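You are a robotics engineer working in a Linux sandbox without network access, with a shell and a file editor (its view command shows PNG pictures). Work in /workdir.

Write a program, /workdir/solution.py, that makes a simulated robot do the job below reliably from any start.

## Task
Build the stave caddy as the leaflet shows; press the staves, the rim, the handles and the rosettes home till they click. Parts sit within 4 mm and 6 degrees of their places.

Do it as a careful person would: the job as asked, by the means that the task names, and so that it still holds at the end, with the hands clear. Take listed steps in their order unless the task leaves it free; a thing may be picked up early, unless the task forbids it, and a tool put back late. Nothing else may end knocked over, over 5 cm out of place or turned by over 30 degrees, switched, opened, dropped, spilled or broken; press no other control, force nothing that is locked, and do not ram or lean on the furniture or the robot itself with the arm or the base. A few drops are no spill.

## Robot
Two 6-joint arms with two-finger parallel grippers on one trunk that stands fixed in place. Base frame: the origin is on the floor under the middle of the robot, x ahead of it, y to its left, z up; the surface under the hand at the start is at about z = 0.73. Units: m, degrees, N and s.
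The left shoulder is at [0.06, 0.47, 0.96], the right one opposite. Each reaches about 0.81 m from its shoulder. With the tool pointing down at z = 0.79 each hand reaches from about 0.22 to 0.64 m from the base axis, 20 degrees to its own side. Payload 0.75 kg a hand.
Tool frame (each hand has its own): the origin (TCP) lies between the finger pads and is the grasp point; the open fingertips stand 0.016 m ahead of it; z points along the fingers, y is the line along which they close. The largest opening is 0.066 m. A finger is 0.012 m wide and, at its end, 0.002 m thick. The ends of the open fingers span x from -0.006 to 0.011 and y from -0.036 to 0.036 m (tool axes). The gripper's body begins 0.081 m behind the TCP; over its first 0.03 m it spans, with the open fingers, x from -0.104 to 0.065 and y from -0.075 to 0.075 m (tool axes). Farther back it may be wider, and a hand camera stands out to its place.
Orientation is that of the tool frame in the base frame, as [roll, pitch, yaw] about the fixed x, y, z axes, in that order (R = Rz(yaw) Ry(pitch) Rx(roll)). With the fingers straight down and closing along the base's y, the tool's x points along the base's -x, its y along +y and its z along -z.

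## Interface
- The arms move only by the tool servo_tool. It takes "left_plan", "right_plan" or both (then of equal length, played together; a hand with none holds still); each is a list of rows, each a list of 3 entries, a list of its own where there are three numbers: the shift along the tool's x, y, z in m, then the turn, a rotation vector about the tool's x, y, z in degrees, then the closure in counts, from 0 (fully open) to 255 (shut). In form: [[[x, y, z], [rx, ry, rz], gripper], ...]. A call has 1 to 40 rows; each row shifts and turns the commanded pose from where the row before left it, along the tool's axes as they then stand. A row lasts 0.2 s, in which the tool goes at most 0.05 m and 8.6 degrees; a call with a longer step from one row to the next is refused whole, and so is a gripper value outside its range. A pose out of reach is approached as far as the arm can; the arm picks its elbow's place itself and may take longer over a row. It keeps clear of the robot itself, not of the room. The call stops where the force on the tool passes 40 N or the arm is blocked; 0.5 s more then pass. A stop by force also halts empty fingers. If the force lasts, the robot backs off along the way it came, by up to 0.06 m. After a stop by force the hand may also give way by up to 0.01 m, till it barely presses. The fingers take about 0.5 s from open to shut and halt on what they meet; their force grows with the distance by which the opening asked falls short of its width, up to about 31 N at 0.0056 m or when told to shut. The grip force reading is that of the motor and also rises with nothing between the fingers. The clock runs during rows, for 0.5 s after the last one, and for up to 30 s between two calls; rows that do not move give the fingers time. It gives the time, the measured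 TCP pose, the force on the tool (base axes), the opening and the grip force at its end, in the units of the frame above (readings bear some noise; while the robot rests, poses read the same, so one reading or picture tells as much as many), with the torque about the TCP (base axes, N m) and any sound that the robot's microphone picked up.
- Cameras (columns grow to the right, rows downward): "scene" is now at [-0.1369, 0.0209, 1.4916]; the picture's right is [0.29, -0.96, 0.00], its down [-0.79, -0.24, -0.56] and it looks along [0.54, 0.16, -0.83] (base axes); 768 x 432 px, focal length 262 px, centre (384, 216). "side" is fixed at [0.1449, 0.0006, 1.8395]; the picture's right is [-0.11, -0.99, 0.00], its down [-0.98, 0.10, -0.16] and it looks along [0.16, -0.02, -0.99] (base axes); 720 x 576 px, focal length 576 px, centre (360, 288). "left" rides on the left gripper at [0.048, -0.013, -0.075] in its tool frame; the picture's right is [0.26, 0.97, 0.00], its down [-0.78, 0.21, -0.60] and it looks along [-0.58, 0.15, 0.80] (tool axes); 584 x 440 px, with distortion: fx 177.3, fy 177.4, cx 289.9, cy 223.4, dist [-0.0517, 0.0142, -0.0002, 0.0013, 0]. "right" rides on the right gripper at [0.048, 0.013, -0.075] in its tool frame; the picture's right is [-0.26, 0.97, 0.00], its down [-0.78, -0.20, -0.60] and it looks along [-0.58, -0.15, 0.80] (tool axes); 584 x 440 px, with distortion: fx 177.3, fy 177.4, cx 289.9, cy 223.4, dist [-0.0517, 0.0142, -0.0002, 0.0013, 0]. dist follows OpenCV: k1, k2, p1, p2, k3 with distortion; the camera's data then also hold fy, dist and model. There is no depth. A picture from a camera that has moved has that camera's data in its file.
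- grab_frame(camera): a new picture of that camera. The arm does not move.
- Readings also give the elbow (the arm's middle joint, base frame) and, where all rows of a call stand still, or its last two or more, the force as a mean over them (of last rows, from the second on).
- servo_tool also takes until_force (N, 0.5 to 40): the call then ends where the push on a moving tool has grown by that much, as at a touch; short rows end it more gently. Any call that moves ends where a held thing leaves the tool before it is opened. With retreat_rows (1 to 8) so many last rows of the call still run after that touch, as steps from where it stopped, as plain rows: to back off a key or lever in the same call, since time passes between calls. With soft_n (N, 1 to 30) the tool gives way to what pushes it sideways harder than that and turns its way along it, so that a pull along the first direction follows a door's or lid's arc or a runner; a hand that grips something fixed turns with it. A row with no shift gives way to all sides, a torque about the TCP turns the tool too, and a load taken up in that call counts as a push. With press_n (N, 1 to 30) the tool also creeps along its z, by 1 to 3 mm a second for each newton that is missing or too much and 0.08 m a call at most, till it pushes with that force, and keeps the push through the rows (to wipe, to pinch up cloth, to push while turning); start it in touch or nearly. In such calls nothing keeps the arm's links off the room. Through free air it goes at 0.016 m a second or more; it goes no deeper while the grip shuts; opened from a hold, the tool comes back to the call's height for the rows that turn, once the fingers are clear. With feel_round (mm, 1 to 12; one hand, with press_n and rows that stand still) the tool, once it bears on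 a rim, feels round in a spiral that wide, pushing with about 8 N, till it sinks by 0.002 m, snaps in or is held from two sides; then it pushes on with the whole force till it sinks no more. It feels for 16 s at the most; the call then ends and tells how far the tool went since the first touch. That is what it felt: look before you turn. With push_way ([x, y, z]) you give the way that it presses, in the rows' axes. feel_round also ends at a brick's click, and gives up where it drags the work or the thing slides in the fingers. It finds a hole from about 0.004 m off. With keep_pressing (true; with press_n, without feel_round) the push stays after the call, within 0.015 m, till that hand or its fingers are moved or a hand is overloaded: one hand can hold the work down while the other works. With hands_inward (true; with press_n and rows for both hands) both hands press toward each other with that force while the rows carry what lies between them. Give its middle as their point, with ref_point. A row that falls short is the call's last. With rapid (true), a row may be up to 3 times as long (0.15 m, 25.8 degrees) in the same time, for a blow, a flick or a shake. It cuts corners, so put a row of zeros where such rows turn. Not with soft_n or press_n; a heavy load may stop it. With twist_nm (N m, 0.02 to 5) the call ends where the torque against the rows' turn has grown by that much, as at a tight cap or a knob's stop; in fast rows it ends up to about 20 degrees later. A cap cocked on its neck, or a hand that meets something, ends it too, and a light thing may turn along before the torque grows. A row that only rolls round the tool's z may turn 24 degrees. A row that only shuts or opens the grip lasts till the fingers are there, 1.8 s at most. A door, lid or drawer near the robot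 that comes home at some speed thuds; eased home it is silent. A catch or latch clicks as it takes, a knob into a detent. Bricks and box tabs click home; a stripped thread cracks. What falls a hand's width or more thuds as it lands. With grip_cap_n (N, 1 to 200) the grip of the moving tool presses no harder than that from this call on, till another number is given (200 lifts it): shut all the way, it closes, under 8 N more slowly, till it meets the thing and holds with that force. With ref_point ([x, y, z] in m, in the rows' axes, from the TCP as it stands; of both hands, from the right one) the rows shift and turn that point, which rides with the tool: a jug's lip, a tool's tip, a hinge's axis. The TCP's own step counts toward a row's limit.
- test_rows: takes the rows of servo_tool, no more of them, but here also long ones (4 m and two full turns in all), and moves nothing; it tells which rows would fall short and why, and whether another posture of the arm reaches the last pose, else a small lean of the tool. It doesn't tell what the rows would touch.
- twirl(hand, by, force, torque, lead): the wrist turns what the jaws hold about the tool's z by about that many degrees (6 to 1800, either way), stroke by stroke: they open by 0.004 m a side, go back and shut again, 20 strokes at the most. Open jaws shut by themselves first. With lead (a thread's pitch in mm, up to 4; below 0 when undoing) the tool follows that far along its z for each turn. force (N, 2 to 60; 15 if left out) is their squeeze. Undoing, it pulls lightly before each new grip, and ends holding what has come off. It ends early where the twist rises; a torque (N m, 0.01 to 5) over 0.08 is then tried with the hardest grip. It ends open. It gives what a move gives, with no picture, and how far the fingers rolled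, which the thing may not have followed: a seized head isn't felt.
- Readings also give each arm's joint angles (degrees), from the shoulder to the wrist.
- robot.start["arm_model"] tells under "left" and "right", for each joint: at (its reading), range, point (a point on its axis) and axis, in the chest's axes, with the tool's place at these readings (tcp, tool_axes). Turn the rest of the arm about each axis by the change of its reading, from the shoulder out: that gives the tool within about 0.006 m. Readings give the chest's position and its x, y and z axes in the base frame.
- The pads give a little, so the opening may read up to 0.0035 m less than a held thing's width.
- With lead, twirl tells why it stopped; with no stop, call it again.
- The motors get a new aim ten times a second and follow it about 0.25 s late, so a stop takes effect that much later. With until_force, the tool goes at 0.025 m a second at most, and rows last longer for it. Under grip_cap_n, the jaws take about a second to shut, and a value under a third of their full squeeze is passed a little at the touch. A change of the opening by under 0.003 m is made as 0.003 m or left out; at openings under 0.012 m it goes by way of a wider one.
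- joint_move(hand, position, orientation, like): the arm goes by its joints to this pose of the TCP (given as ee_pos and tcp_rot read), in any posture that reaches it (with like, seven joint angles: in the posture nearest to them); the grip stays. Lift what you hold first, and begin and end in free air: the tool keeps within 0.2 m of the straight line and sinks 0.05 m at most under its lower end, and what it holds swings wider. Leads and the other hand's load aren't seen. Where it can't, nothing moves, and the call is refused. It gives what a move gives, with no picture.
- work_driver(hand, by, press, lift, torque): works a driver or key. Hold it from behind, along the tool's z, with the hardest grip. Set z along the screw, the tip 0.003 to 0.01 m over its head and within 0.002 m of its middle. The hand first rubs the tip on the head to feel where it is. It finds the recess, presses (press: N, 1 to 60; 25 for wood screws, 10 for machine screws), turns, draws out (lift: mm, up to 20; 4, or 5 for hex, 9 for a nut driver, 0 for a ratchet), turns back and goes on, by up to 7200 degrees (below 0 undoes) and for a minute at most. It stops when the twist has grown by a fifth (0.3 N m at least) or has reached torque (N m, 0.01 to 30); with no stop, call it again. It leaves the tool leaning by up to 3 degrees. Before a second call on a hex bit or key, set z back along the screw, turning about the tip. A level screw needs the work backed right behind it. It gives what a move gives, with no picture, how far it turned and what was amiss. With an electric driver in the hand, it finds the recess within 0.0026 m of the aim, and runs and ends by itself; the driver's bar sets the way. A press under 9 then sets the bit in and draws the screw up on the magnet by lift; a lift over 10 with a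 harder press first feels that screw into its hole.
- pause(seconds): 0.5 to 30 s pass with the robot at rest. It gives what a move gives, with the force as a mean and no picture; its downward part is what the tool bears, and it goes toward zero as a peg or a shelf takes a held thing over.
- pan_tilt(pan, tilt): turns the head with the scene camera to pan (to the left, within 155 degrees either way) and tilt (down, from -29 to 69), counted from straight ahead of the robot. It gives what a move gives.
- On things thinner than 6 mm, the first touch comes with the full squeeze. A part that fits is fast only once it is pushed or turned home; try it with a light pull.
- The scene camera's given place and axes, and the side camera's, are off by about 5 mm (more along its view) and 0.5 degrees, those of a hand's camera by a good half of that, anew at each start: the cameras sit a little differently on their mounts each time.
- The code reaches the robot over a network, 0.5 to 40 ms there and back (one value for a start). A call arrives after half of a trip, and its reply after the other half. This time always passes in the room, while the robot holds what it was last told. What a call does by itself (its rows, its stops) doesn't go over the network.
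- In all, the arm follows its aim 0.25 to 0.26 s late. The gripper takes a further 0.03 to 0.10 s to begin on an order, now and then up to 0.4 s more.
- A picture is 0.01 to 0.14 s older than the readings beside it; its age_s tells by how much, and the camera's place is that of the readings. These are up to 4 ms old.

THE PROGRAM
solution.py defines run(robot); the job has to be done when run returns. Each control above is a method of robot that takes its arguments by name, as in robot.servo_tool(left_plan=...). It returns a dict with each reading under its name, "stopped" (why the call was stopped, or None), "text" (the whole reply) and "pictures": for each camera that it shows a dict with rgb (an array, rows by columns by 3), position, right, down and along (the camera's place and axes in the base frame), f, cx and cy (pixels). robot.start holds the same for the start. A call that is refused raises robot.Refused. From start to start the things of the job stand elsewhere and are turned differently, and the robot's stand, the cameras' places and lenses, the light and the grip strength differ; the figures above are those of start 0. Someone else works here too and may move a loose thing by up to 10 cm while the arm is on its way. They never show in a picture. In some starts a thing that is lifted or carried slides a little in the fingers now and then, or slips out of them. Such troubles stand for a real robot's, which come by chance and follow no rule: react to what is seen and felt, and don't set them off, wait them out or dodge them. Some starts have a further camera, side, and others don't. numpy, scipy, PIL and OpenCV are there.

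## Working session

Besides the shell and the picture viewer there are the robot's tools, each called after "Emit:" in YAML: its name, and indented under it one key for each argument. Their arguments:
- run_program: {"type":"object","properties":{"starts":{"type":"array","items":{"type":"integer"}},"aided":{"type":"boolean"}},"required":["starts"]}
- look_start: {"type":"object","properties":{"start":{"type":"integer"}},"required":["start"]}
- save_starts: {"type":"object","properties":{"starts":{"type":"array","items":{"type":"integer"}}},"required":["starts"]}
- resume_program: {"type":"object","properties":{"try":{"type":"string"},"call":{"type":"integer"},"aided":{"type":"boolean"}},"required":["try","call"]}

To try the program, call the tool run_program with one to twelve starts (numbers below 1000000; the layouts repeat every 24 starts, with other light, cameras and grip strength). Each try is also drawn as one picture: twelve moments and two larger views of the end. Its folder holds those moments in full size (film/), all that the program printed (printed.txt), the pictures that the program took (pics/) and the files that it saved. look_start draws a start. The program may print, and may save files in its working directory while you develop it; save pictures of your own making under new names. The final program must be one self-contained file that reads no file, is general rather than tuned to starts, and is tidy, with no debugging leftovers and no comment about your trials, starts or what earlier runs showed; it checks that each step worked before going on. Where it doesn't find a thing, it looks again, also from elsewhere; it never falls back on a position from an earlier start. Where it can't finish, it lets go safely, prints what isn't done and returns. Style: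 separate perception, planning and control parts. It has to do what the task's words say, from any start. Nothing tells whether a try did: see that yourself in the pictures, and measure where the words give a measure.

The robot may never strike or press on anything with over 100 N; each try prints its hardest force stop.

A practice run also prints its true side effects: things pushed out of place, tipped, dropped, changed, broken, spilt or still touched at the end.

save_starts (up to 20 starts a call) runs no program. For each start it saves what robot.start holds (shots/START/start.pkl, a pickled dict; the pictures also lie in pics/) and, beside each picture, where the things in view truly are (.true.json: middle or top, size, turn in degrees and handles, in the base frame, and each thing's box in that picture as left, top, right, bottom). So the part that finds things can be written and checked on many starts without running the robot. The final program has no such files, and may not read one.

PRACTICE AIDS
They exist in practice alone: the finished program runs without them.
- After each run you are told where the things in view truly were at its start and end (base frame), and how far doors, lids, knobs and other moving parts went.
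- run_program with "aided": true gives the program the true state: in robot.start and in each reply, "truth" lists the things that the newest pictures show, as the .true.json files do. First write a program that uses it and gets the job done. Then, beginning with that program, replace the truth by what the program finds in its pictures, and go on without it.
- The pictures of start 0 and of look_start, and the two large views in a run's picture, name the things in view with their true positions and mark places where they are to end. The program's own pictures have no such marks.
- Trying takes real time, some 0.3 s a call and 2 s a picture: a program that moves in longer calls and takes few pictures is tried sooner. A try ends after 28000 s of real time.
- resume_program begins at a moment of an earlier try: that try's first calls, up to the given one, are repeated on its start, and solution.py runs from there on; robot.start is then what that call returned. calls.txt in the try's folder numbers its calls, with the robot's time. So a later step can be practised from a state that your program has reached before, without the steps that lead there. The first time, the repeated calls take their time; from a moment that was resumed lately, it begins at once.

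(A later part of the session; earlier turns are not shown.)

Emit:
run_program:
  starts: [120,121,122,123,124,125,126,127,128,129,130,131]
  aided: true

```text
start 120: the program ran to its end; ended at 1431 s after 802 calls; force stops 0; side effects: none; picture: runs/079_start120/film.png
truly, at the start (base frame, m): drilled caddy base middle [0.343, 0.019, 0.739], turned -5.0 degrees; lining pad middle [0.28, -0.36, 0.745], turned -90.0 degrees; plaited band middle [0.466, 0.233, 0.747], turned -86.0 degrees; plaited band middle [0.296, 0.382, 0.747], turned -86.0 degrees; plaited band middle [0.456, 0.393, 0.747], turned -86.0 degrees; plaited band middle [0.307, 0.223, 0.747], turned -86.0 degrees; wooden stave middle [0.475, -0.175, 0.786], turned -90.0 degrees; wooden stave middle [0.475, -0.225, 0.786], turned -90.0 degrees; wooden stave middle [0.475, -0.275, 0.786], turned -90.0 degrees; wooden stave middle [0.475, -0.325, 0.786], turned -90.0 degrees; wooden stave middle [0.475, -0.375, 0.786], turned -90.0 degrees; wooden stave middle [0.52, -0.175, 0.786], turned -90.0 degrees; wooden stave middle [0.52, -0.225, 0.786], turned -90.0 degrees; wooden stave middle [0.52, -0.275, 0.786], turned -90.0 degrees; wooden stave middle [0.52, -0.325, 0.786], turned -90.0 degrees; wooden stave middle [0.52, -0.375, 0.786], turned -90.0 degrees
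truly, at the end (base frame, m): drilled caddy base middle [0.305, -0.022, 0.739], turned -13.0 degrees; lining pad middle [0.305, -0.022, 0.755], turned 167.0 degrees; plaited band middle [0.305, -0.023, 0.757], turned -14.0 degrees; plaited band middle [0.305, -0.023, 0.775], turned -13.0 degrees; plaited band middle [0.306, -0.023, 0.793], turned -13.0 degrees; plaited band middle [0.304, -0.023, 0.811], turned -14.0 degrees; wooden stave middle [0.349, 0.007, 0.784], turned -70.0 degrees; wooden stave middle [0.314, 0.015, 0.784], turned -57.0 degrees; wooden stave middle [0.362, -0.016, 0.784], turned -28.0 degrees; wooden stave middle [0.279, 0.024, 0.784], turned -35.0 degrees; wooden stave middle [0.256, 0.008, 0.784], turned -37.0 degrees; wooden stave middle [0.353, -0.051, 0.784], turned -76.0 degrees; wooden stave middle [0.331, -0.067, 0.784], turned -49.0 degrees; wooden stave middle [0.248, -0.027, 0.784], turned -39.0 degrees; wooden stave middle [0.296, -0.059, 0.784], turned -43.0 degrees; wooden stave middle [0.261, -0.05, 0.784], turned -29.0 degrees
The caddy is built.

start 121: the program ran to its end; ended at 1504 s after 842 calls; force stops 0; side effects: none; picture: runs/079_start121/film.png
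truly, at the start (base frame, m): drilled caddy base middle [0.292, 0.07, 0.739], turned -88.0 degrees; lining pad middle [0.211, -0.334, 0.745], turned -157.0 degrees; plaited band middle [0.438, 0.236, 0.747], turned 107.0 degrees; plaited band middle [0.24, 0.413, 0.747], turned 176.0 degrees; plaited band middle [0.42, 0.445, 0.747], turned -90.0 degrees; plaited band middle [0.28, 0.247, 0.747], turned -117.0 degrees; wooden stave middle [0.425, -0.125, 0.786], turned -90.0 degrees; wooden stave middle [0.425, -0.175, 0.786], turned -90.0 degrees; wooden stave middle [0.425, -0.225, 0.786], turned -90.0 degrees; wooden stave middle [0.425, -0.275, 0.786], turned -90.0 degrees; wooden stave middle [0.425, -0.325, 0.786], turned -90.0 degrees; wooden stave middle [0.47, -0.125, 0.786], turned -90.0 degrees; wooden stave middle [0.47, -0.175, 0.786], turned -90.0 degrees; wooden stave middle [0.47, -0.225, 0.786], turned -90.0 degrees; wooden stave middle [0.47, -0.275, 0.786], turned -90.0 degrees; wooden stave middle [0.47, -0.325, 0.786], turned -90.0 degrees
truly, at the end (base frame, m): drilled caddy base middle [0.298, 0.004, 0.739], turned -12.0 degrees; lining pad middle [0.298, 0.004, 0.755], turned 167.0 degrees; plaited band middle [0.299, 0.003, 0.757], turned 168.0 degrees; plaited band middle [0.297, 0.004, 0.775], turned 167.0 degrees; plaited band middle [0.298, 0.003, 0.793], turned -12.0 degrees; plaited band middle [0.298, 0.003, 0.811], turned -12.0 degrees; wooden stave middle [0.342, 0.033, 0.784], turned -76.0 degrees; wooden stave middle [0.306, 0.041, 0.784], turned -68.0 degrees; wooden stave middle [0.355, 0.01, 0.784], turned -46.0 degrees; wooden stave middle [0.271, 0.049, 0.784], turned -21.0 degrees; wooden stave middle [0.249, 0.033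, 0.784], turned -33.0 degrees; wooden stave middle [0.347, -0.025, 0.784], turned -76.0 degrees; wooden stave middle [0.325, -0.041, 0.784], turned -73.0 degrees; wooden stave middle [0.242, -0.002, 0.784], turned -54.0 degrees; wooden stave middle [0.29, -0.033, 0.784], turned -47.0 degrees; wooden stave middle [0.255, -0.025, 0.784], turned -58.0 degrees
The caddy is built.

start 122: the program ran to its end; ended at 1248 s after 703 calls; force stops 0; side effects: none; picture: runs/079_start122/film.png
truly, at the start (base frame, m): drilled caddy base middle [0.368, 0.042, 0.739], turned -63.0 degrees; lining pad middle [0.304, -0.406, 0.745], turned -87.0 degrees; plaited band middle [0.449, 0.229, 0.747], turned -91.0 degrees; plaited band middle [0.291, 0.391, 0.747], turned -91.0 degrees; plaited band middle [0.451, 0.389, 0.747], turned -91.0 degrees; plaited band middle [0.289, 0.231, 0.747], turned -91.0 degrees; wooden stave middle [0.469, -0.171, 0.786], turned -93.0 degrees; wooden stave middle [0.466, -0.221, 0.786], turned -93.0 degrees; wooden stave middle [0.464, -0.271, 0.786], turned -93.0 degrees; wooden stave middle [0.461, -0.321, 0.786], turned -93.0 degrees; wooden stave middle [0.458, -0.371, 0.786], turned -93.0 degrees; wooden stave middle [0.514, -0.173, 0.786], turned -93.0 degrees; wooden stave middle [0.511, -0.223, 0.786], turned -93.0 degrees; wooden stave middle [0.509, -0.273, 0.786], turned -93.0 degrees; wooden stave middle [0.506, -0.323, 0.786], turned -93.0 degrees; wooden stave middle [0.503, -0.373, 0.786], turned -93.0 degrees
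truly, at the end (base frame, m): drilled caddy base middle [0.314, -0.031, 0.739], turned -10.0 degrees; lining pad middle [0.314, -0.032, 0.755], turned 169.0 degrees; plaited band middle [0.313, -0.031, 0.757], turned -10.0 degrees; plaited band middle [0.313, -0.032, 0.775], turned -10.0 degrees; plaited band middle [0.313, -0.032, 0.793], turned -10.0 degrees; plaited band middle [0.314, -0.032, 0.811], turned -10.0 degrees; wooden stave middle [0.355, 0.001, 0.784], turned -79.0 degrees; wooden stave middle [0.37, -0.022, 0.784], turned -33.0 degrees; wooden stave middle [0.32, 0.007, 0.784], turned -57.0 degrees; wooden stave middle [0.284, 0.013, 0.784], turned -41.0 degrees; wooden stave middle [0.364, -0.058, 0.784], turned -55.0 degrees; wooden stave middle [0.263, -0.004, 0.784], turned -68.0 degrees; wooden stave middle [0.343, -0.074, 0.784], turned -69.0 degrees; wooden stave middle [0.257, -0.04, 0.784], turned -39.0 degrees; wooden stave middle [0.307, -0.068, 0.784], turned -54.0 degrees; wooden stave middle [0.272, -0.062, 0.784], turned -18.0 degrees
The caddy is built.

start 123: the program ran to its end; ended at 1679 s after 914 calls; force stops 0; side effects: none; picture: runs/079_start123/film.png
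truly, at the start (base frame, m): drilled caddy base middle [0.406, 0.079, 0.739], turned 166.0 degrees; lining pad middle [0.273, -0.352, 0.745], turned -129.0 degrees; plaited band middle [0.449, 0.246, 0.747], turned -78.0 degrees; plaited band middle [0.291, 0.429, 0.747], turned -84.0 degrees; plaited band middle [0.524, 0.453, 0.747], turned -90.0 degrees; plaited band middle [0.307, 0.27, 0.747], turned -84.0 degrees; wooden stave middle [0.482, -0.12, 0.786], turned -91.0 degrees; wooden stave middle [0.48, -0.17, 0.786], turned -91.0 degrees; wooden stave middle [0.479, -0.22, 0.786], turned -91.0 degrees; wooden stave middle [0.478, -0.27, 0.786], turned -91.0 degrees; wooden stave middle [0.477, -0.32, 0.786], turned -91.0 degrees; wooden stave middle [0.527, -0.122, 0.786], turned -91.0 degrees; wooden stave middle [0.525, -0.172, 0.786], turned -91.0 degrees; wooden stave middle [0.524, -0.221, 0.786], turned -91.0 degrees; wooden stave middle [0.523, -0.271, 0.786], turned -91.0 degrees; wooden stave middle [0.522, -0.321, 0.786], turned -91.0 degrees
truly, at the end (base frame, m): drilled caddy base middle [0.307, 0.015, 0.739], turned 169.0 degrees; lining pad middle [0.308, 0.015, 0.755], turned 169.0 degrees; plaited band middle [0.307, 0.015, 0.757], turned -11.0 degrees; plaited band middle [0.308, 0.015, 0.775], turned -11.0 degrees; plaited band middle [0.308, 0.015, 0.793], turned -12.0 degrees; plaited band middle [0.308, 0.016, 0.811], turned -11.0 degrees; wooden stave middle [0.35, 0.046, 0.784], turned -74.0 degrees; wooden stave middle [0.315, 0.053, 0.784], turned -69.0 degrees; wooden stave middle [0.364, 0.022, 0.784], turned -54.0 degrees; wooden stave middle [0.279, 0.06, 0.784], turned -38.0 degrees; wooden stave middle [0.258, 0.044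, 0.784], turned -44.0 degrees; wooden stave middle [0.357, -0.013, 0.784], turned -80.0 degrees; wooden stave middle [0.335, -0.029, 0.784], turned -72.0 degrees; wooden stave middle [0.251, 0.008, 0.784], turned -56.0 degrees; wooden stave middle [0.3, -0.022, 0.784], turned -50.0 degrees; wooden stave middle [0.264, -0.015, 0.784], turned -26.0 degrees
The caddy is built.

start 124: the program ran to its end; ended at 1383 s after 774 calls; force stops 0; side effects: none; picture: runs/079_start124/film.png
truly, at the start (base frame, m): drilled caddy base middle [0.461, 0.054, 0.739], turned -151.0 degrees; lining pad middle [0.393, -0.372, 0.745], turned 45.0 degrees; plaited band middle [0.577, 0.27, 0.747], turned 144.0 degrees; plaited band middle [0.413, 0.43, 0.747], turned 171.0 degrees; plaited band middle [0.57, 0.445, 0.747], turned -90.0 degrees; plaited band middle [0.376, 0.266, 0.747], turned 41.0 degrees; wooden stave middle [0.558, -0.146, 0.786], turned -90.0 degrees; wooden stave middle [0.559, -0.196, 0.786], turned -90.0 degrees; wooden stave middle [0.559, -0.246, 0.786], turned -90.0 degrees; wooden stave middle [0.559, -0.296, 0.786], turned -90.0 degrees; wooden stave middle [0.559, -0.346, 0.786], turned -90.0 degrees; wooden stave middle [0.603, -0.145, 0.786], turned -90.0 degrees; wooden stave middle [0.604, -0.195, 0.786], turned -90.0 degrees; wooden stave middle [0.604, -0.245, 0.786], turned -90.0 degrees; wooden stave middle [0.604, -0.295, 0.786], turned -90.0 degrees; wooden stave middle [0.604, -0.345, 0.786], turned -90.0 degrees
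truly, at the end (base frame, m): drilled caddy base middle [0.353, -0.019, 0.739], turned 169.0 degrees; lining pad middle [0.353, -0.017, 0.755], turned -10.0 degrees; plaited band middle [0.354, -0.019, 0.757], turned 170.0 degrees; plaited band middle [0.354, -0.018, 0.775], turned 169.0 degrees; plaited band middle [0.353, -0.02, 0.793], turned 169.0 degrees; plaited band middle [0.353, -0.019, 0.811], turned -11.0 degrees; wooden stave middle [0.396, 0.012, 0.784], turned -79.0 degrees; wooden stave middle [0.41, -0.011, 0.784], turned -21.0 degrees; wooden stave middle [0.36, 0.018, 0.784], turned -49.0 degrees; wooden stave middle [0.325, 0.025, 0.784], turned -45.0 degrees; wooden stave middle [0.403, -0.047, 0.784], turned -45.0 degrees; wooden stave middle [0.304, 0.009, 0.784], turned -84.0 degrees; wooden stave middle [0.382, -0.063, 0.784], turned -60.0 degrees; wooden stave middle [0.346, -0.056, 0.784], turned -51.0 degrees; wooden stave middle [0.297, -0.027, 0.784], turned -46.0 degrees; wooden stave middle [0.311, -0.05, 0.784], turned -20.0 degrees
The caddy is built.

start 125: the program ran to its end; ended at 1180 s after 657 calls; force stops 0; side effects: none; picture: runs/079_start125/film.png
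truly, at the start (base frame, m): drilled caddy base middle [0.561, -0.004, 0.739], turned -110.0 degrees; lining pad middle [0.371, -0.382, 0.745], turned -24.0 degrees; plaited band middle [0.579, 0.173, 0.747], turned 85.0 degrees; plaited band middle [0.395, 0.389, 0.747], turned -89.0 degrees; plaited band middle [0.546, 0.363, 0.747], turned -111.0 degrees; plaited band middle [0.376, 0.197, 0.747], turned -136.0 degrees; wooden stave middle [0.575, -0.175, 0.786], turned -90.0 degrees; wooden stave middle [0.575, -0.225, 0.786], turned -90.0 degrees; wooden stave middle [0.575, -0.275, 0.786], turned -90.0 degrees; wooden stave middle [0.575, -0.325, 0.786], turned -90.0 degrees; wooden stave middle [0.575, -0.375, 0.786], turned -90.0 degrees; wooden stave middle [0.62, -0.175, 0.786], turned -90.0 degrees; wooden stave middle [0.62, -0.225, 0.786], turned -90.0 degrees; wooden stave middle [0.62, -0.275, 0.786], turned -90.0 degrees; wooden stave middle [0.62, -0.325, 0.786], turned -90.0 degrees; wooden stave middle [0.62, -0.375, 0.786], turned -90.0 degrees
truly, at the end (base frame, m): drilled caddy base middle [0.363, -0.022, 0.739], turned 169.0 degrees; lining pad middle [0.363, -0.022, 0.755], turned -11.0 degrees; plaited band middle [0.363, -0.023, 0.757], turned -11.0 degrees; plaited band middle [0.363, -0.023, 0.775], turned -11.0 degrees; plaited band middle [0.363, -0.023, 0.793], turned 169.0 degrees; plaited band middle [0.363, -0.023, 0.811], turned 169.0 degrees; wooden stave middle [0.406, 0.009, 0.784], turned -63.0 degrees; wooden stave middle [0.42, -0.014, 0.784], turned -27.0 degrees; wooden stave middle [0.371, 0.016, 0.784], turned -50.0 degrees; wooden stave middle [0.335, 0.022, 0.784], turned -41.0 degrees; wooden stave middle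 [0.413, -0.05, 0.784], turned -54.0 degrees; wooden stave middle [0.314, 0.006, 0.784], turned -53.0 degrees; wooden stave middle [0.391, -0.066, 0.784], turned -57.0 degrees; wooden stave middle [0.356, -0.059, 0.784], turned -50.0 degrees; wooden stave middle [0.307, -0.029, 0.784], turned -45.0 degrees; wooden stave middle [0.321, -0.052, 0.784], turned -20.0 degrees
The caddy is built.

start 126: the program ran to its end; ended at 1442 s after 798 calls; force stops 0; side effects: none; picture: runs/079_start126/film.png
truly, at the start (base frame, m): drilled caddy base middle [0.468, 0.02, 0.739], turned -149.0 degrees; lining pad middle [0.33, -0.36, 0.745], turned -90.0 degrees; plaited band middle [0.539, 0.218, 0.747], turned -88.0 degrees; plaited band middle [0.33, 0.407, 0.747], turned 7.0 degrees; plaited band middle [0.536, 0.387, 0.747], turned -94.0 degrees; plaited band middle [0.366, 0.228, 0.747], turned -176.0 degrees; wooden stave middle [0.525, -0.175, 0.786], turned -90.0 degrees; wooden stave middle [0.525, -0.225, 0.786], turned -90.0 degrees; wooden stave middle [0.525, -0.275, 0.786], turned -90.0 degrees; wooden stave middle [0.525, -0.325, 0.786], turned -90.0 degrees; wooden stave middle [0.525, -0.375, 0.786], turned -90.0 degrees; wooden stave middle [0.57, -0.175, 0.786], turned -90.0 degrees; wooden stave middle [0.57, -0.225, 0.786], turned -90.0 degrees; wooden stave middle [0.57, -0.275, 0.786], turned -90.0 degrees; wooden stave middle [0.57, -0.325, 0.786], turned -90.0 degrees; wooden stave middle [0.57, -0.375, 0.786], turned -90.0 degrees
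truly, at the end (base frame, m): drilled caddy base middle [0.309, -0.018, 0.739], turned 168.0 degrees; lining pad middle [0.31, -0.018, 0.755], turned 167.0 degrees; plaited band middle [0.31, -0.019, 0.757], turned 167.0 degrees; plaited band middle [0.308, -0.019, 0.775], turned -12.0 degrees; plaited band middle [0.307, -0.019, 0.793], turned -13.0 degrees; plaited band middle [0.309, -0.02, 0.811], turned 167.0 degrees; wooden stave middle [0.352, 0.011, 0.784], turned -75.0 degrees; wooden stave middle [0.317, 0.019, 0.784], turned -53.0 degrees; wooden stave middle [0.365, -0.012, 0.784], turned -30.0 degrees; wooden stave middle [0.282, 0.027, 0.784], turned -44.0 degrees; wooden stave middle [0.26, 0.011, 0.784], turned -38.0 degrees; wooden stave middle [0.357, -0.048, 0.784], turned -64.0 degrees; wooden stave middle [0.336, -0.063, 0.784], turned -56.0 degrees; wooden stave middle [0.252, -0.024, 0.784], turned -49.0 degrees; wooden stave middle [0.3, -0.055, 0.784], turned -44.0 degrees; wooden stave middle [0.265, -0.048, 0.784], turned -33.0 degrees
The caddy is built.

start 127: the program ran to its end; ended at 1379 s after 767 calls; force stops 0; side effects: none; picture: runs/079_start127/film.png
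truly, at the start (base frame, m): drilled caddy base middle [0.408, -0.051, 0.739], turned 32.0 degrees; lining pad middle [0.335, -0.446, 0.745], turned -83.0 degrees; plaited band middle [0.509, 0.212, 0.747], turned -87.0 degrees; plaited band middle [0.367, 0.329, 0.747], turned -76.0 degrees; plaited band middle [0.533, 0.394, 0.747], turned -2.0 degrees; plaited band middle [0.364, 0.166, 0.747], turned -168.0 degrees; wooden stave middle [0.508, -0.239, 0.786], turned -83.0 degrees; wooden stave middle [0.513, -0.289, 0.786], turned -83.0 degrees; wooden stave middle [0.519, -0.339, 0.786], turned -83.0 degrees; wooden stave middle [0.525, -0.388, 0.786], turned -83.0 degrees; wooden stave middle [0.531, -0.438, 0.786], turned -83.0 degrees; wooden stave middle [0.552, -0.234, 0.786], turned -83.0 degrees; wooden stave middle [0.558, -0.284, 0.786], turned -83.0 degrees; wooden stave middle [0.564, -0.333, 0.786], turned -83.0 degrees; wooden stave middle [0.57, -0.383, 0.786], turned -83.0 degrees; wooden stave middle [0.576, -0.433, 0.786], turned -83.0 degrees
truly, at the end (base frame, m): drilled caddy base middle [0.301, -0.022, 0.739], turned -10.0 degrees; lining pad middle [0.301, -0.022, 0.755], turned -10.0 degrees; plaited band middle [0.302, -0.022, 0.757], turned 170.0 degrees; plaited band middle [0.301, -0.023, 0.775], turned -10.0 degrees; plaited band middle [0.302, -0.023, 0.793], turned -9.0 degrees; plaited band middle [0.301, -0.022, 0.811], turned 170.0 degrees; wooden stave middle [0.344, 0.01, 0.784], turned -44.0 degrees; wooden stave middle [0.358, -0.013, 0.784], turned -20.0 degrees; wooden stave middle [0.308, 0.016, 0.784], turned -44.0 degrees; wooden stave middle [0.273, 0.022, 0.784], turned -34.0 degrees; wooden stave middle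 [0.352, -0.049, 0.784], turned -26.0 degrees; wooden stave middle [0.251, 0.005, 0.784], turned -37.0 degrees; wooden stave middle [0.33, -0.065, 0.784], turned -50.0 degrees; wooden stave middle [0.245, -0.03, 0.784], turned -34.0 degrees; wooden stave middle [0.295, -0.059, 0.784], turned -34.0 degrees; wooden stave middle [0.259, -0.053, 0.784], turned 8.0 degrees
The caddy is built.

start 128: the program ran to its end; ended at 1415 s after 833 calls; force stops 0; side effects: none; picture: runs/079_start128/film.png
truly, at the start (base frame, m): drilled caddy base middle [0.434, 0.072, 0.739], turned -26.0 degrees; lining pad middle [0.269, -0.34, 0.745], turned -3.0 degrees; plaited band middle [0.475, 0.274, 0.747], turned -59.0 degrees; plaited band middle [0.315, 0.457, 0.747], turned -90.0 degrees; plaited band middle [0.475, 0.456, 0.747], turned -90.0 degrees; plaited band middle [0.288, 0.254, 0.747], turned -154.0 degrees; wooden stave middle [0.467, -0.115, 0.786], turned -90.0 degrees; wooden stave middle [0.467, -0.165, 0.786], turned -90.0 degrees; wooden stave middle [0.467, -0.215, 0.786], turned -90.0 degrees; wooden stave middle [0.466, -0.265, 0.786], turned -90.0 degrees; wooden stave middle [0.466, -0.315, 0.786], turned -90.0 degrees; wooden stave middle [0.512, -0.116, 0.786], turned -90.0 degrees; wooden stave middle [0.512, -0.166, 0.786], turned -90.0 degrees; wooden stave middle [0.512, -0.216, 0.786], turned -90.0 degrees; wooden stave middle [0.511, -0.266, 0.786], turned -90.0 degrees; wooden stave middle [0.511, -0.316, 0.786], turned -90.0 degrees
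truly, at the end (base frame, m): drilled caddy base middle [0.313, 0.013, 0.739], turned -18.0 degrees; lining pad middle [0.314, 0.011, 0.755], turned -18.0 degrees; plaited band middle [0.313, 0.012, 0.757], turned -18.0 degrees; plaited band middle [0.312, 0.011, 0.775], turned -18.0 degrees; plaited band middle [0.313, 0.012, 0.793], turned -18.0 degrees; plaited band middle [0.312, 0.011, 0.811], turned -18.0 degrees; wooden stave middle [0.359, 0.038, 0.784], turned -75.0 degrees; wooden stave middle [0.325, 0.049, 0.784], turned -71.0 degrees; wooden stave middle [0.291, 0.06, 0.784], turned -66.0 degrees; wooden stave middle [0.37, 0.013, 0.784], turned -39.0 degrees; wooden stave middle [0.267, 0.046, 0.784], turned -44.0 degrees; wooden stave middle [0.359, -0.021, 0.784], turned -75.0 degrees; wooden stave middle [0.256, 0.012, 0.784], turned -60.0 degrees; wooden stave middle [0.336, -0.035, 0.784], turned -68.0 degrees; wooden stave middle [0.301, -0.024, 0.784], turned -47.0 degrees; wooden stave middle [0.267, -0.012, 0.784], turned -33.0 degrees
The caddy is built.

start 129: the program ran to its end; ended at 1637 s after 910 calls; force stops 0; side effects: none; picture: runs/079_start129/film.png
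truly, at the start (base frame, m): drilled caddy base middle [0.533, -0.029, 0.739], turned 114.0 degrees; lining pad middle [0.444, -0.457, 0.745], turned -168.0 degrees; plaited band middle [0.595, 0.216, 0.747], turned -89.0 degrees; plaited band middle [0.46, 0.34, 0.747], turned 3.0 degrees; plaited band middle [0.613, 0.393, 0.747], turned -177.0 degrees; plaited band middle [0.452, 0.201, 0.747], turned 87.0 degrees; wooden stave middle [0.625, -0.225, 0.786], turned -90.0 degrees; wooden stave middle [0.625, -0.275, 0.786], turned -90.0 degrees; wooden stave middle [0.625, -0.325, 0.786], turned -90.0 degrees; wooden stave middle [0.625, -0.375, 0.786], turned -90.0 degrees; wooden stave middle [0.625, -0.425, 0.786], turned -90.0 degrees; wooden stave middle [0.67, -0.225, 0.786], turned -90.0 degrees; wooden stave middle [0.67, -0.275, 0.786], turned -90.0 degrees; wooden stave middle [0.67, -0.325, 0.786], turned -90.0 degrees; wooden stave middle [0.67, -0.375, 0.786], turned -90.0 degrees; wooden stave middle [0.67, -0.425, 0.786], turned -90.0 degrees
truly, at the end (base frame, m): drilled caddy base middle [0.409, -0.03, 0.739], turned 168.0 degrees; lining pad middle [0.409, -0.027, 0.755], turned 170.0 degrees; plaited band middle [0.408, -0.03, 0.757], turned 168.0 degrees; plaited band middle [0.409, -0.03, 0.775], turned -12.0 degrees; plaited band middle [0.407, -0.03, 0.793], turned 168.0 degrees; plaited band middle [0.408, -0.031, 0.811], turned 168.0 degrees; wooden stave middle [0.452, -0.001, 0.784], turned -60.0 degrees; wooden stave middle [0.465, -0.024, 0.784], turned -35.0 degrees; wooden stave middle [0.417, 0.007, 0.784], turned -57.0 degrees; wooden stave middle [0.382, 0.015, 0.784], turned -52.0 degrees; wooden stave middle [0.458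, -0.059, 0.784], turned -87.0 degrees; wooden stave middle [0.36, -0.001, 0.784], turned -54.0 degrees; wooden stave middle [0.436, -0.075, 0.784], turned -60.0 degrees; wooden stave middle [0.401, -0.067, 0.784], turned -59.0 degrees; wooden stave middle [0.352, -0.036, 0.784], turned -55.0 degrees; wooden stave middle [0.365, -0.059, 0.784], turned -28.0 degrees
The caddy is built.

start 130: the program ran to its end; ended at 1484 s after 813 calls; force stops 0; side effects: none; picture: runs/079_start130/film.png
truly, at the start (base frame, m): drilled caddy base middle [0.48, 0.038, 0.739], turned 35.0 degrees; lining pad middle [0.324, -0.313, 0.745], turned -87.0 degrees; plaited band middle [0.524, 0.275, 0.747], turned -88.0 degrees; plaited band middle [0.358, 0.428, 0.747], turned -88.0 degrees; plaited band middle [0.518, 0.435, 0.747], turned -88.0 degrees; plaited band middle [0.364, 0.268, 0.747], turned -88.0 degrees; wooden stave middle [0.508, -0.117, 0.786], turned -87.0 degrees; wooden stave middle [0.511, -0.167, 0.786], turned -87.0 degrees; wooden stave middle [0.514, -0.217, 0.786], turned -87.0 degrees; wooden stave middle [0.516, -0.267, 0.786], turned -87.0 degrees; wooden stave middle [0.519, -0.317, 0.786], turned -87.0 degrees; wooden stave middle [0.553, -0.115, 0.786], turned -87.0 degrees; wooden stave middle [0.556, -0.165, 0.786], turned -87.0 degrees; wooden stave middle [0.559, -0.215, 0.786], turned -87.0 degrees; wooden stave middle [0.561, -0.265, 0.786], turned -87.0 degrees; wooden stave middle [0.564, -0.315, 0.786], turned -87.0 degrees
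truly, at the end (base frame, m): drilled caddy base middle [0.309, 0.005, 0.739], turned -12.0 degrees; lining pad middle [0.307, 0.005, 0.755], turned 168.0 degrees; plaited band middle [0.308, 0.004, 0.757], turned -12.0 degrees; plaited band middle [0.31, 0.003, 0.775], turned -12.0 degrees; plaited band middle [0.308, 0.004, 0.793], turned -12.0 degrees; plaited band middle [0.31, 0.003, 0.811], turned -12.0 degrees; wooden stave middle [0.352, 0.035, 0.784], turned -75.0 degrees; wooden stave middle [0.317, 0.042, 0.784], turned -101.0 degrees; wooden stave middle [0.366, 0.012, 0.784], turned -34.0 degrees; wooden stave middle [0.281, 0.049, 0.784], turned -38.0 degrees; wooden stave middle [0.26, 0.033, 0.784], turned -32.0 degrees; wooden stave middle [0.358, -0.024, 0.784], turned -74.0 degrees; wooden stave middle [0.337, -0.04, 0.784], turned -58.0 degrees; wooden stave middle [0.252, -0.002, 0.784], turned -33.0 degrees; wooden stave middle [0.301, -0.033, 0.784], turned -49.0 degrees; wooden stave middle [0.266, -0.025, 0.784], turned -33.0 degrees
The caddy is built.

start 131: the program ran to its end; ended at 1593 s after 892 calls; force stops 0; side effects: none; picture: runs/079_start131/film.png
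truly, at the start (base frame, m): drilled caddy base middle [0.36, -0.018, 0.739], turned -160.0 degrees; lining pad middle [0.211, -0.399, 0.745], turned -164.0 degrees; plaited band middle [0.422, 0.179, 0.747], turned -4.0 degrees; plaited band middle [0.227, 0.376, 0.747], turned -169.0 degrees; plaited band middle [0.498, 0.382, 0.747], turned 5.0 degrees; plaited band middle [0.273, 0.213, 0.747], turned -76.0 degrees; wooden stave middle [0.425, -0.196, 0.786], turned -91.0 degrees; wooden stave middle [0.424, -0.246, 0.786], turned -91.0 degrees; wooden stave middle [0.423, -0.296, 0.786], turned -91.0 degrees; wooden stave middle [0.423, -0.346, 0.786], turned -91.0 degrees; wooden stave middle [0.422, -0.396, 0.786], turned -91.0 degrees; wooden stave middle [0.47, -0.197, 0.786], turned -91.0 degrees; wooden stave middle [0.469, -0.247, 0.786], turned -91.0 degrees; wooden stave middle [0.468, -0.297, 0.786], turned -91.0 degrees; wooden stave middle [0.468, -0.347, 0.786], turned -91.0 degrees; wooden stave middle [0.467, -0.397, 0.786], turned -91.0 degrees
truly, at the end (base frame, m): drilled caddy base middle [0.304, -0.025, 0.739], turned 168.0 degrees; lining pad middle [0.305, -0.025, 0.755], turned 168.0 degrees; plaited band middle [0.305, -0.026, 0.757], turned -12.0 degrees; plaited band middle [0.305, -0.026, 0.775], turned -12.0 degrees; plaited band middle [0.304, -0.026, 0.793], turned -12.0 degrees; plaited band middle [0.305, -0.025, 0.811], turned -12.0 degrees; wooden stave middle [0.347, 0.005, 0.784], turned -80.0 degrees; wooden stave middle [0.312, 0.012, 0.784], turned -75.0 degrees; wooden stave middle [0.361, -0.019, 0.784], turned -41.0 degrees; wooden stave middle [0.277, 0.02, 0.784], turned -44.0 degrees; wooden stave middle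 [0.255, 0.004, 0.784], turned -50.0 degrees; wooden stave middle [0.353, -0.054, 0.784], turned -78.0 degrees; wooden stave middle [0.331, -0.07, 0.784], turned -63.0 degrees; wooden stave middle [0.248, -0.031, 0.784], turned -41.0 degrees; wooden stave middle [0.296, -0.062, 0.784], turned -45.0 degrees; wooden stave middle [0.261, -0.054, 0.784], turned -30.0 degrees
The caddy is built.
```

```bash
cd /workdir/dev; ls; ls src; wc -l src/*; python final.py /tmp/final.py; ls /workdir/runs | tail -15
```

```text
an2.py
an3.py
an4.py
an5.py
an6.py
an7.py
an8.py
an9.py
b1.pkl
b1.py
b2.pkl
b2.py
b3.py
b4.pkl
b4.py
b4.txt
b5.py
b6.py
b7.py
build.sh
cal1.pkl
cal1.py
cal2.py
cal3.pkl
cal3.py
cal4.py
ch_006_start0.pkl
ch_006_start3.pkl
ckname.py
crop.py
devlog.py
e1.py
e10.py
e11.py
e12.py
e13.py
e14.py
e15.py
e16.py
e2.py
e20.py
e21.py
e22.py
e23.py
e24.py
e3.py
e30.py
e31.py
e4.py
e5.py
e6.py
e7.py
e8.py
e9.py
ed.py
final.py
fing.pkl
fing.py
fing2.py
geo.py
h1.py
h10.py
h11.py
h2.py
h3.py
h4.py
h5.py
h6.py
h7.py
h8.py
h9.py
hb.pkl
hb.py
k1.py
lib.py
m1.py
m2.py
m3.py
m4.py
m5.py
m6.py
m7.py
mont.py
mres.sh
multi.py
near.py
off.py
p1.py
p2.py
p3.py
pd.py
pd2.py
plot.py
py
q.py
q1.py
q10.py
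q11.pkl
q11.py
q12.py
q13.py
q14.py
q15.py
q16.py
q17.py
q18.py
q19.py
q2.py
q20.py
q21.py
q22.py
q23.py
q24.py
q25.py
q26.py
q27.py
q28.py
q29.py
q3.py
q30.py
q31.py
q4.pkl
q4.py
q5.py
q6.py
q7.py
q8.py
q9.py
r1.py
r2.pkl
r2.py
r3.py
r39.py
r39b.py
r39c.py
r39d.py
r39e.py
r39f.py
r39g.py
r39h.py
r4.py
r5.py
res.sh
ro1.py
ro2.py
ro3.py
ro4.py
ro5.py
ro6.py
ro7.py
ro8.py
ro9.py
rp.py
rp2.py
rp3.py
s1.pkl
s1.py
s2.py
s3.py
s4.py
src
src_046
src_060
src_064
src_073
src_074
src_078
t.py
t1.py
t2.py
t3.py
t4.py
t5.py
t6.py
t7.py
t8.py
t9.npy
t9.py
tb.py
tr.py
views.py
vp.py
x10.py
x2.py
x3.py
x4.py
x5.py
x6.py
x7.py
x8.py
x9.py
x_base.py
00_head.py
05_kit.py
10_robot.py
20_view.py
30_holes.py
35_calib.py
40_edges.py
41_table.py
42_staves.py
43_pad.py
44_bands.py
46_rim.py
47_handle.py
48_caddy.py
49_fallen.py
50_control.py
60_plan.py
70_job.py
80_steps.py
82_top.py
90_run.py
   121 src/00_head.py
    63 src/05_kit.py
    80 src/10_robot.py
   201 src/20_view.py
   105 src/30_holes.py
    39 src/35_calib.py
   196 src/40_edges.py
    19 src/41_table.py
    83 src/42_staves.py
    50 src/43_pad.py
   165 src/44_bands.py
    51 src/46_rim.py
   161 src/47_handle.py
    36 src/48_caddy.py
    87 src/49_fallen.py
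   237 src/50_control.py
   291 src/60_plan.py
   330 src/70_job.py
   557 src/80_steps.py
   211 src/82_top.py
    16 src/90_run.py
  3099 total
undefined: []
unused function trial_of
unused in sight_held_handle {'marks'}
unused in haul {'merit'}
unused in take_stave {'each', 'easy'}
unused in take_band {'easy'}
unused in take_rim {'easy'}
unused in take_handle {'easy'}
unused global least_squares
unused global _
long 1097 142 caught = np.array(list(itertools.product(range(-9, 10, 3), r
long 1387 141 sides, beyond = (np.array([mean_along(edges, yaw, side * STA
3029 lines
078_start117
078_start118
078_start119
079_start120
079_start121
079_start122
079_start123
079_start124
079_start125
079_start126
079_start127
079_start128
079_start129
079_start130
079_start131
```

```bash
cd /workdir/dev; cat final.py; cat build.sh; cat src/00_head.py src/05_kit.py src/10_robot.py
```

```text
# builds the tidy ../solution.py from src/ and checks it for leftovers
import glob, re, ast, sys
text = "".join(open(f).read() for f in sorted(glob.glob("/workdir/dev/src/*.py")))
text = text.replace("def note(*words):\n    pass\n\n\n", "")
text = "".join(l for l in text.splitlines(True) if not re.match(r"\s*(note|checkpoint)\(", l) and not l.rstrip().endswith("# dev"))
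tree = ast.parse(text)
names = [n for n in ast.walk(tree) if isinstance(n, ast.Name)]
loads = {n.id for n in names if isinstance(n.ctx, ast.Load)}
attrs = {n.attr for n in ast.walk(tree) if isinstance(n, ast.Attribute) and isinstance(n.ctx, ast.Load)}
import builtins
stores = {n.id for n in names if not isinstance(n.ctx, ast.Load)} | {n.name for n in ast.walk(tree) if isinstance(n, (ast.FunctionDef, ast.ClassDef, ast.ExceptHandler))} | {a.arg for a in ast.walk(tree) if isinstance(a, ast.arg)} | {(a.asname or a.name) for a in ast.walk(tree) if isinstance(a, ast.alias)}
print("undefined:", sorted(loads - stores - set(dir(builtins))))
for f in ast.walk(tree):
    if isinstance(f, ast.FunctionDef):
        ns = [n for n in ast.walk(f) if isinstance(n, ast.Name)]
        used = {n.id for n in ns if isinstance(n.ctx, ast.Load)}
        un = ({n.id for n in ns} | {a.arg for a in f.args.args}) - used - {"_", "self", "eye"}
        if un: print("unused in", f.name, un)
        if f.name not in loads | attrs and not f.name.startswith("__") and f.name != "run": print("unused function", f.name)
    if isinstance(f, ast.Attribute) and not isinstance(f.ctx, ast.Load) and f.attr not in attrs: print("unused attribute", f.attr)
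for n in tree.body:
    if isinstance(n, (ast.Assign, ast.Import, ast.ImportFrom)):
        for t in ast.walk(n):
            k = t.id if isinstance(t, ast.Name) and not isinstance(t.ctx, ast.Load) else (t.asname or t.name) if isinstance(t, ast.alias) else None
            if k and k not in loads: print("unused global", k)
for i, l in enumerate(text.splitlines(), 1):
    if len(l) > 140: print("long", i, len(l), l.strip()[:60])
print(len(text.splitlines()), "lines")
open(sys.argv[1] if len(sys.argv) > 1 else "/workdir/solution.py", "w").write(text)
#!/bin/bash
# usage: build.sh [extra files...]  -> dev/lib.py (library) and solution.py (library + extras)
cd /workdir/dev
cat src/*.py > lib.py
cat lib.py "$@" > ../solution.py
"""Builds the stave caddy: pad, ten staves, four bands, rim, two handles and two rosettes.

Sections: geometry, kit and robot data, perception, control, planning, the job.
Lengths are in metres, angles in degrees, poses are 4 x 4 matrices in the base frame.
"""
import contextlib
import copy
import functools
import itertools

import cv2
import numpy as np
from scipy import ndimage
from scipy.optimize import least_squares
from scipy.spatial.transform import Rotation

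MM = 0.001
UP = np.array([0.0, 0.0, 1.0])


def note(*words):
    pass


class Trouble(Exception):
    """A step has not worked out."""


# ======================================================================================
# Geometry
# ======================================================================================

def spin(axis, angle):
    """Rotation matrix about the x (0), y (1) or z (2) axis."""
    c, s = np.cos(np.radians(angle)), np.sin(np.radians(angle))
    i, j = (axis + 1) % 3, (axis + 2) % 3
    m = np.eye(3)
    m[i, i], m[i, j], m[j, i], m[j, j] = c, -s, s, c
    return m


def from_rotvec(vector):
    return cv2.Rodrigues(np.radians(np.asarray(vector, float)))[0]


def to_rotvec(matrix):
    return Rotation.from_matrix(matrix).as_rotvec(degrees=True)


def turn_onto(a, b):
    """The shortest rotation that takes one direction to another."""
    axis = np.cross(a, b)
    return from_rotvec(unit(axis) * np.degrees(np.arctan2(np.linalg.norm(axis), np.dot(a, b))))


def pose(position=(0, 0, 0), rotation=np.eye(3)):
    m = np.eye(4)
    m[:3, :3], m[:3, 3] = rotation, position
    return m


def flat_pose(x, y, z, yaw):
    return pose((x, y, z), spin(2, yaw))


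def inverse(m):
    return pose(-m[:3, :3].T @ m[:3, 3], m[:3, :3].T)


def apply(m, points):
    return np.asarray(points, float) @ m[:3, :3].T + m[:3, 3]


def shifted(m, shift):
    return pose(m[:3, 3] + shift, m[:3, :3])


def nudged(m, change):
    """The pose shifted (mm) along and turned about its own axes."""
    return m @ pose(np.asarray(change[:3]) * MM, from_rotvec(change[3:]))


def blend(a, b, share):
    turn = from_rotvec(share * to_rotvec(a[:3, :3].T @ b[:3, :3]))
    return pose(a[:3, 3] + share * (b[:3, 3] - a[:3, 3]), a[:3, :3] @ turn)


def gap(a, b):
    """Distance and angle between two poses."""
    return np.linalg.norm(a[:3, 3] - b[:3, 3]), np.linalg.norm(to_rotvec(a[:3, :3].T @ b[:3, :3]))


def unit(v):
    v = np.asarray(v, float)
    return v / np.maximum(np.linalg.norm(v, axis=-1, keepdims=True), 1e-12)


def bearing(v):
    return np.degrees(np.arctan2(v[1], v[0]))


def heading(angle):
    return spin(2, angle)[:, 0]


def yaw_of(m):
    return bearing(m[:3, 0])


def tilt_of(m):
    return np.degrees(np.arccos(np.clip(m[2, 2], -1, 1)))


def wrap(angle, period=360.0):
    return (angle + period / 2) % period - period / 2


def hand_down(yaw, lean=0.0, lean_to=None):
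    """Tool rotation with the camera facing along yaw and the fingers leaning towards lean_to."""
    across = heading((yaw if lean_to is None else lean_to) - 90)
    return from_rotvec(lean * across) @ spin(2, yaw) @ np.diag([-1.0, 1.0, -1.0])


# ======================================================================================
# The kit, as the leaflet shows it
# ======================================================================================

def rectangle(x, y, z=0.0):
    return np.array([(x, y, z), (-x, y, z), (-x, -y, z), (x, -y, z)], float) * MM


def cuboid(x, y, low, high, middle=(0, 0)):
    return np.vstack([rectangle(x, y, low), rectangle(x, y, high)]) + np.array([*middle, 0]) * MM


def frame(x, y, inner_x, inner_y, height):
    """The corners of a frame's four bars."""
    return [bar for side in (-1, 1) for bar in (cuboid(x, (y - inner_y) / 2, 0, height, (0, side * (y + inner_y) / 2)),
                                                cuboid((x - inner_x) / 2, y, 0, height, (side * (x + inner_x) / 2, 0)))]


TABLE, TRAY = 0.730, 0.738
PLATFORM_EDGE, PLATFORM_FACE = 0.183, (0.776, 0.83)
BASE_HALF, BASE_TOP = (68 * MM, 52 * MM), 0.748
STAVE_HOLES = np.vstack([rectangle(36, 38), rectangle(54, 18), rectangle(0, 38)[::2]])
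HOLE_RADIUS, HOLE_DEPTH = 4.65 * MM, 12 * MM
PAD_HALF, PAD_THICKNESS, PAD_ROUNDING = (46 * MM, 29 * MM), 14 * MM, 2.5 * MM
PAD_BODY = cuboid(46, 29, 0, 13)
STAVE_LENGTH, STAVE_RADIUS, STAVE_END_RADIUS, STAVE_TAPER = 96 * MM, 4.5 * MM, 3 * MM, 3 * MM
STAVE_TOP = BASE_TOP - HOLE_DEPTH + STAVE_LENGTH
STAVE_BODY, STAVE_CORE = cuboid(7, 7, -2, 96), cuboid(4.7, 4.7, 12, 96)
# A lying stave's pose has its origin in the middle and its x along the axis; this turns it into a standing one's.
FROM_FOOT = pose((-STAVE_LENGTH / 2, 0, 0), spin(1, 90))
STAVE_AXIS = np.outer(np.linspace(-0.5, 0.5, 7), (STAVE_LENGTH, 0, 0))
BANDS = ["black", "cream", "pink", "brown"]
BAND_HALF, BAND_CORNER, BAND_WALL, BAND_HEIGHT = (64 * MM, 48 * MM), 12 * MM, 7 * MM, 18 * MM
BAND_BODY = frame(68, 52, 60, 44, 18)
HANDLE_HOLES = rectangle(54, 34)
ROSETTE_HOLES = rectangle(18, 38)[1::2]
RIM_HOLES = np.vstack([STAVE_HOLES, HANDLE_HOLES, ROSETTE_HOLES])
RIM_THICKNESS, RIM_WINDOW = 12 * MM, (44.5 * MM, 29.5 * MM)
RIM_BODY = [bar - RIM_THICKNESS * UP for bar in frame(68, 52, 44, 29, 12)]
CADDY_BODY = cuboid(72, 56, -18, 100)
HANDLE_CORNERS = np.array([(39.8, 0, 3.3), (30.8, 0, 39), (-30.8, 0, 39), (-39.8, 0, 3.3)]) * MM
HANDLE_RADIUS, HANDLE_PEG, HANDLE_TOP = 4.2 * MM, 9 * MM, 43 * MM
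HANDLE_BODY = np.vstack([rectangle(46, 6, -2), rectangle(36, 6, 45)])
HANDLE_BARS = [np.vstack([cuboid(5, 5, -5, 5) + HANDLE_CORNERS[end] for end in (k - 1, k)]) for k in range(4)]
HANDLE_SEATS = [flat_pose(x * MM, 0, 0, 90) for x in (54, -54)]
# A rosette's heights are counted from the end of its pin.
ROSETTE_RADIUS, ROSETTE_PIN, ROSETTE_FACE = 15 * MM, 10 * MM, 18 * MM
HEART_RADIUS, HEART_TOP = 7.1 * MM, 22 * MM
PETAL_RADIUS, PETAL_MIDDLE = 4.6 * MM, np.array([11, 0, 18.8]) * MM
ROSETTE_BODY = cuboid(16, 16, 10, 23)
# Its petals, heart and collar as flattened balls: middle height, radius and half thickness.
ROSETTE_BALLS = np.array([(16, 14.5, 4), (19, 7, 3.2), (12.5, 7, 3)]) * MM
# How far it leans when it has tipped over onto its pin and its petals.
ROSETTE_TIPPED = 52

# The right tray's fixed racks, in the frame of the stave rack.
RACK_PLACES = np.array([(x, y, 0) for x in (-22.5, 22.5) for y in (100, 50, 0, -50, -100)]) * MM
HANDLE_RACK, ROSETTE_RACK = flat_pose(-0.103, 0.082, 0, 0), flat_pose(-0.114, -0.0675, 0, 0)
HANDLE_SLOTS = [HANDLE_RACK @ flat_pose(0, y * MM, 12 * MM, 0) for y in (28, -28)]
HANDLE_RACK_HALF = 46 * MM, 40 * MM
RACK_HEIGHT, RACK_HOLE_RADIUS, TRAY_MIDDLE = 14 * MM, 5.1 * MM, (-0.116, 0, 0)

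# ======================================================================================
# Kinematics
# ======================================================================================

UPPER_ARM, FOREARM, HAND = np.array([0.06, 0.0, 0.3]), 0.3, 0.1995
FLANGE = np.array([[0.0, 0.0, 1.0], [0.0, 1.0, 0.0], [-1.0, 0.0, 0.0]])
JOINT_LOW = np.array([-150.0, -60.0, 30.0, -80.0, 8.0, -168.0])
JOINT_HIGH = np.array([150.0, 67.0, 160.0, 80.0, 120.0, 168.0])


class Chain:
    """One arm's links, with the offsets of its joints and the mount of its camera."""

    def __init__(self, name):
        self.side = 1.0 if name == "right" else -1.0
        self.shoulder = np.array([0.06, -0.47 * self.side, 0.96])
        place = np.array([0.0483, 0.0128 * self.side, -0.0742])
        along = unit([-0.5768, -0.1528 * self.side, 0.8025])
        right = unit(np.cross(UP, along)) * -1.0
        self.nominal_mount = pose(place, np.column_stack([right, np.cross(along, right), along]))
        self.offsets = np.zeros(6)
        self.mount_error = np.zeros(6)

    def mount(self, error=None):
        """The camera's pose in the tool frame."""
        error = self.mount_error if error is None else error
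        nominal = self.nominal_mount
        return pose(nominal[:3, 3] + error[:3] * MM, nominal[:3, :3] @ from_rotvec(error[3:]))

    def links(self, q):
        """Tool pose, and a point and the direction of each joint's axis."""
        s = self.side
        waist = spin(2, s * q[0])
        elbow = self.shoulder + waist @ spin(1, q[1]) @ UPPER_ARM
        fore = waist @ spin(1, q[1] + q[2] - 90)
        wrist = elbow + FOREARM * fore[:, 0]
        rolled = fore @ spin(0, s * q[3])
        hand = rolled @ spin(1, q[4]) @ spin(0, s * q[5])
        points = np.array([self.shoulder, self.shoulder, elbow, elbow, wrist, wrist])
        axes = np.array([s * UP, waist[:, 1], waist[:, 1], s * fore[:, 0], rolled[:, 1], s * hand[:, 0]])
        return pose(wrist + HAND * hand[:, 0], hand @ FLANGE), points, axes

    def forward(self, q):
        return self.links(q)[0]

    def levers(self, q, point):
        """Speed of a point that rides with the tool, per radian of each joint (6 x 3)."""
        _, points, axes = self.links(q)
        return np.cross(axes, point - points)

    def solve(self, tool):
        """Joint angles for a tool pose, elbow up; a pose beyond the reach is drawn in towards the shoulder."""
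        s = self.side
        w = tool[:3, 3] - HAND * tool[:3, 2] - self.shoulder
        upper = np.linalg.norm(UPPER_ARM)
        crank = np.degrees(np.arctan2(UPPER_ARM[0], UPPER_ARM[2]))
        span = np.clip(np.linalg.norm(w), 0.05, upper + FOREARM - 3 * MM)
        lift = np.degrees(np.arccos((upper ** 2 + span ** 2 - FOREARM ** 2) / (2 * upper * span)))
        bend = np.degrees(np.arccos((span ** 2 - upper ** 2 - FOREARM ** 2) / (2 * upper * FOREARM)))
        q1 = np.degrees(np.arctan2(np.hypot(w[0], w[1]), w[2])) - lift - crank
        q2 = bend + crank
        m = (spin(2, bearing(w)) @ spin(1, q1 + q2 - 90)).T @ tool[:3, :3] @ FLANGE.T
        wrist = np.degrees([s * np.arctan2(m[1, 0], -m[2, 0]), np.arccos(np.clip(m[0, 0], -1, 1)),
                            s * np.arctan2(m[0, 1], m[0, 2])])
        return np.array([s * bearing(w), q1, q2, *wrist])

    def true_pose(self, q):
        """Where the tool truly is when the motors read q."""
        return self.forward(q + self.offsets)

    def joints_for(self, tool):
        """What the motors read when the tool truly is at this pose."""
        return self.solve(tool) - self.offsets

    def margin(self, tool):
        """Degrees between a pose and the nearest end of a joint's useful range."""
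        q = self.joints_for(tool)
        return min((q - JOINT_LOW).min(), (JOINT_HIGH - q).min())
```

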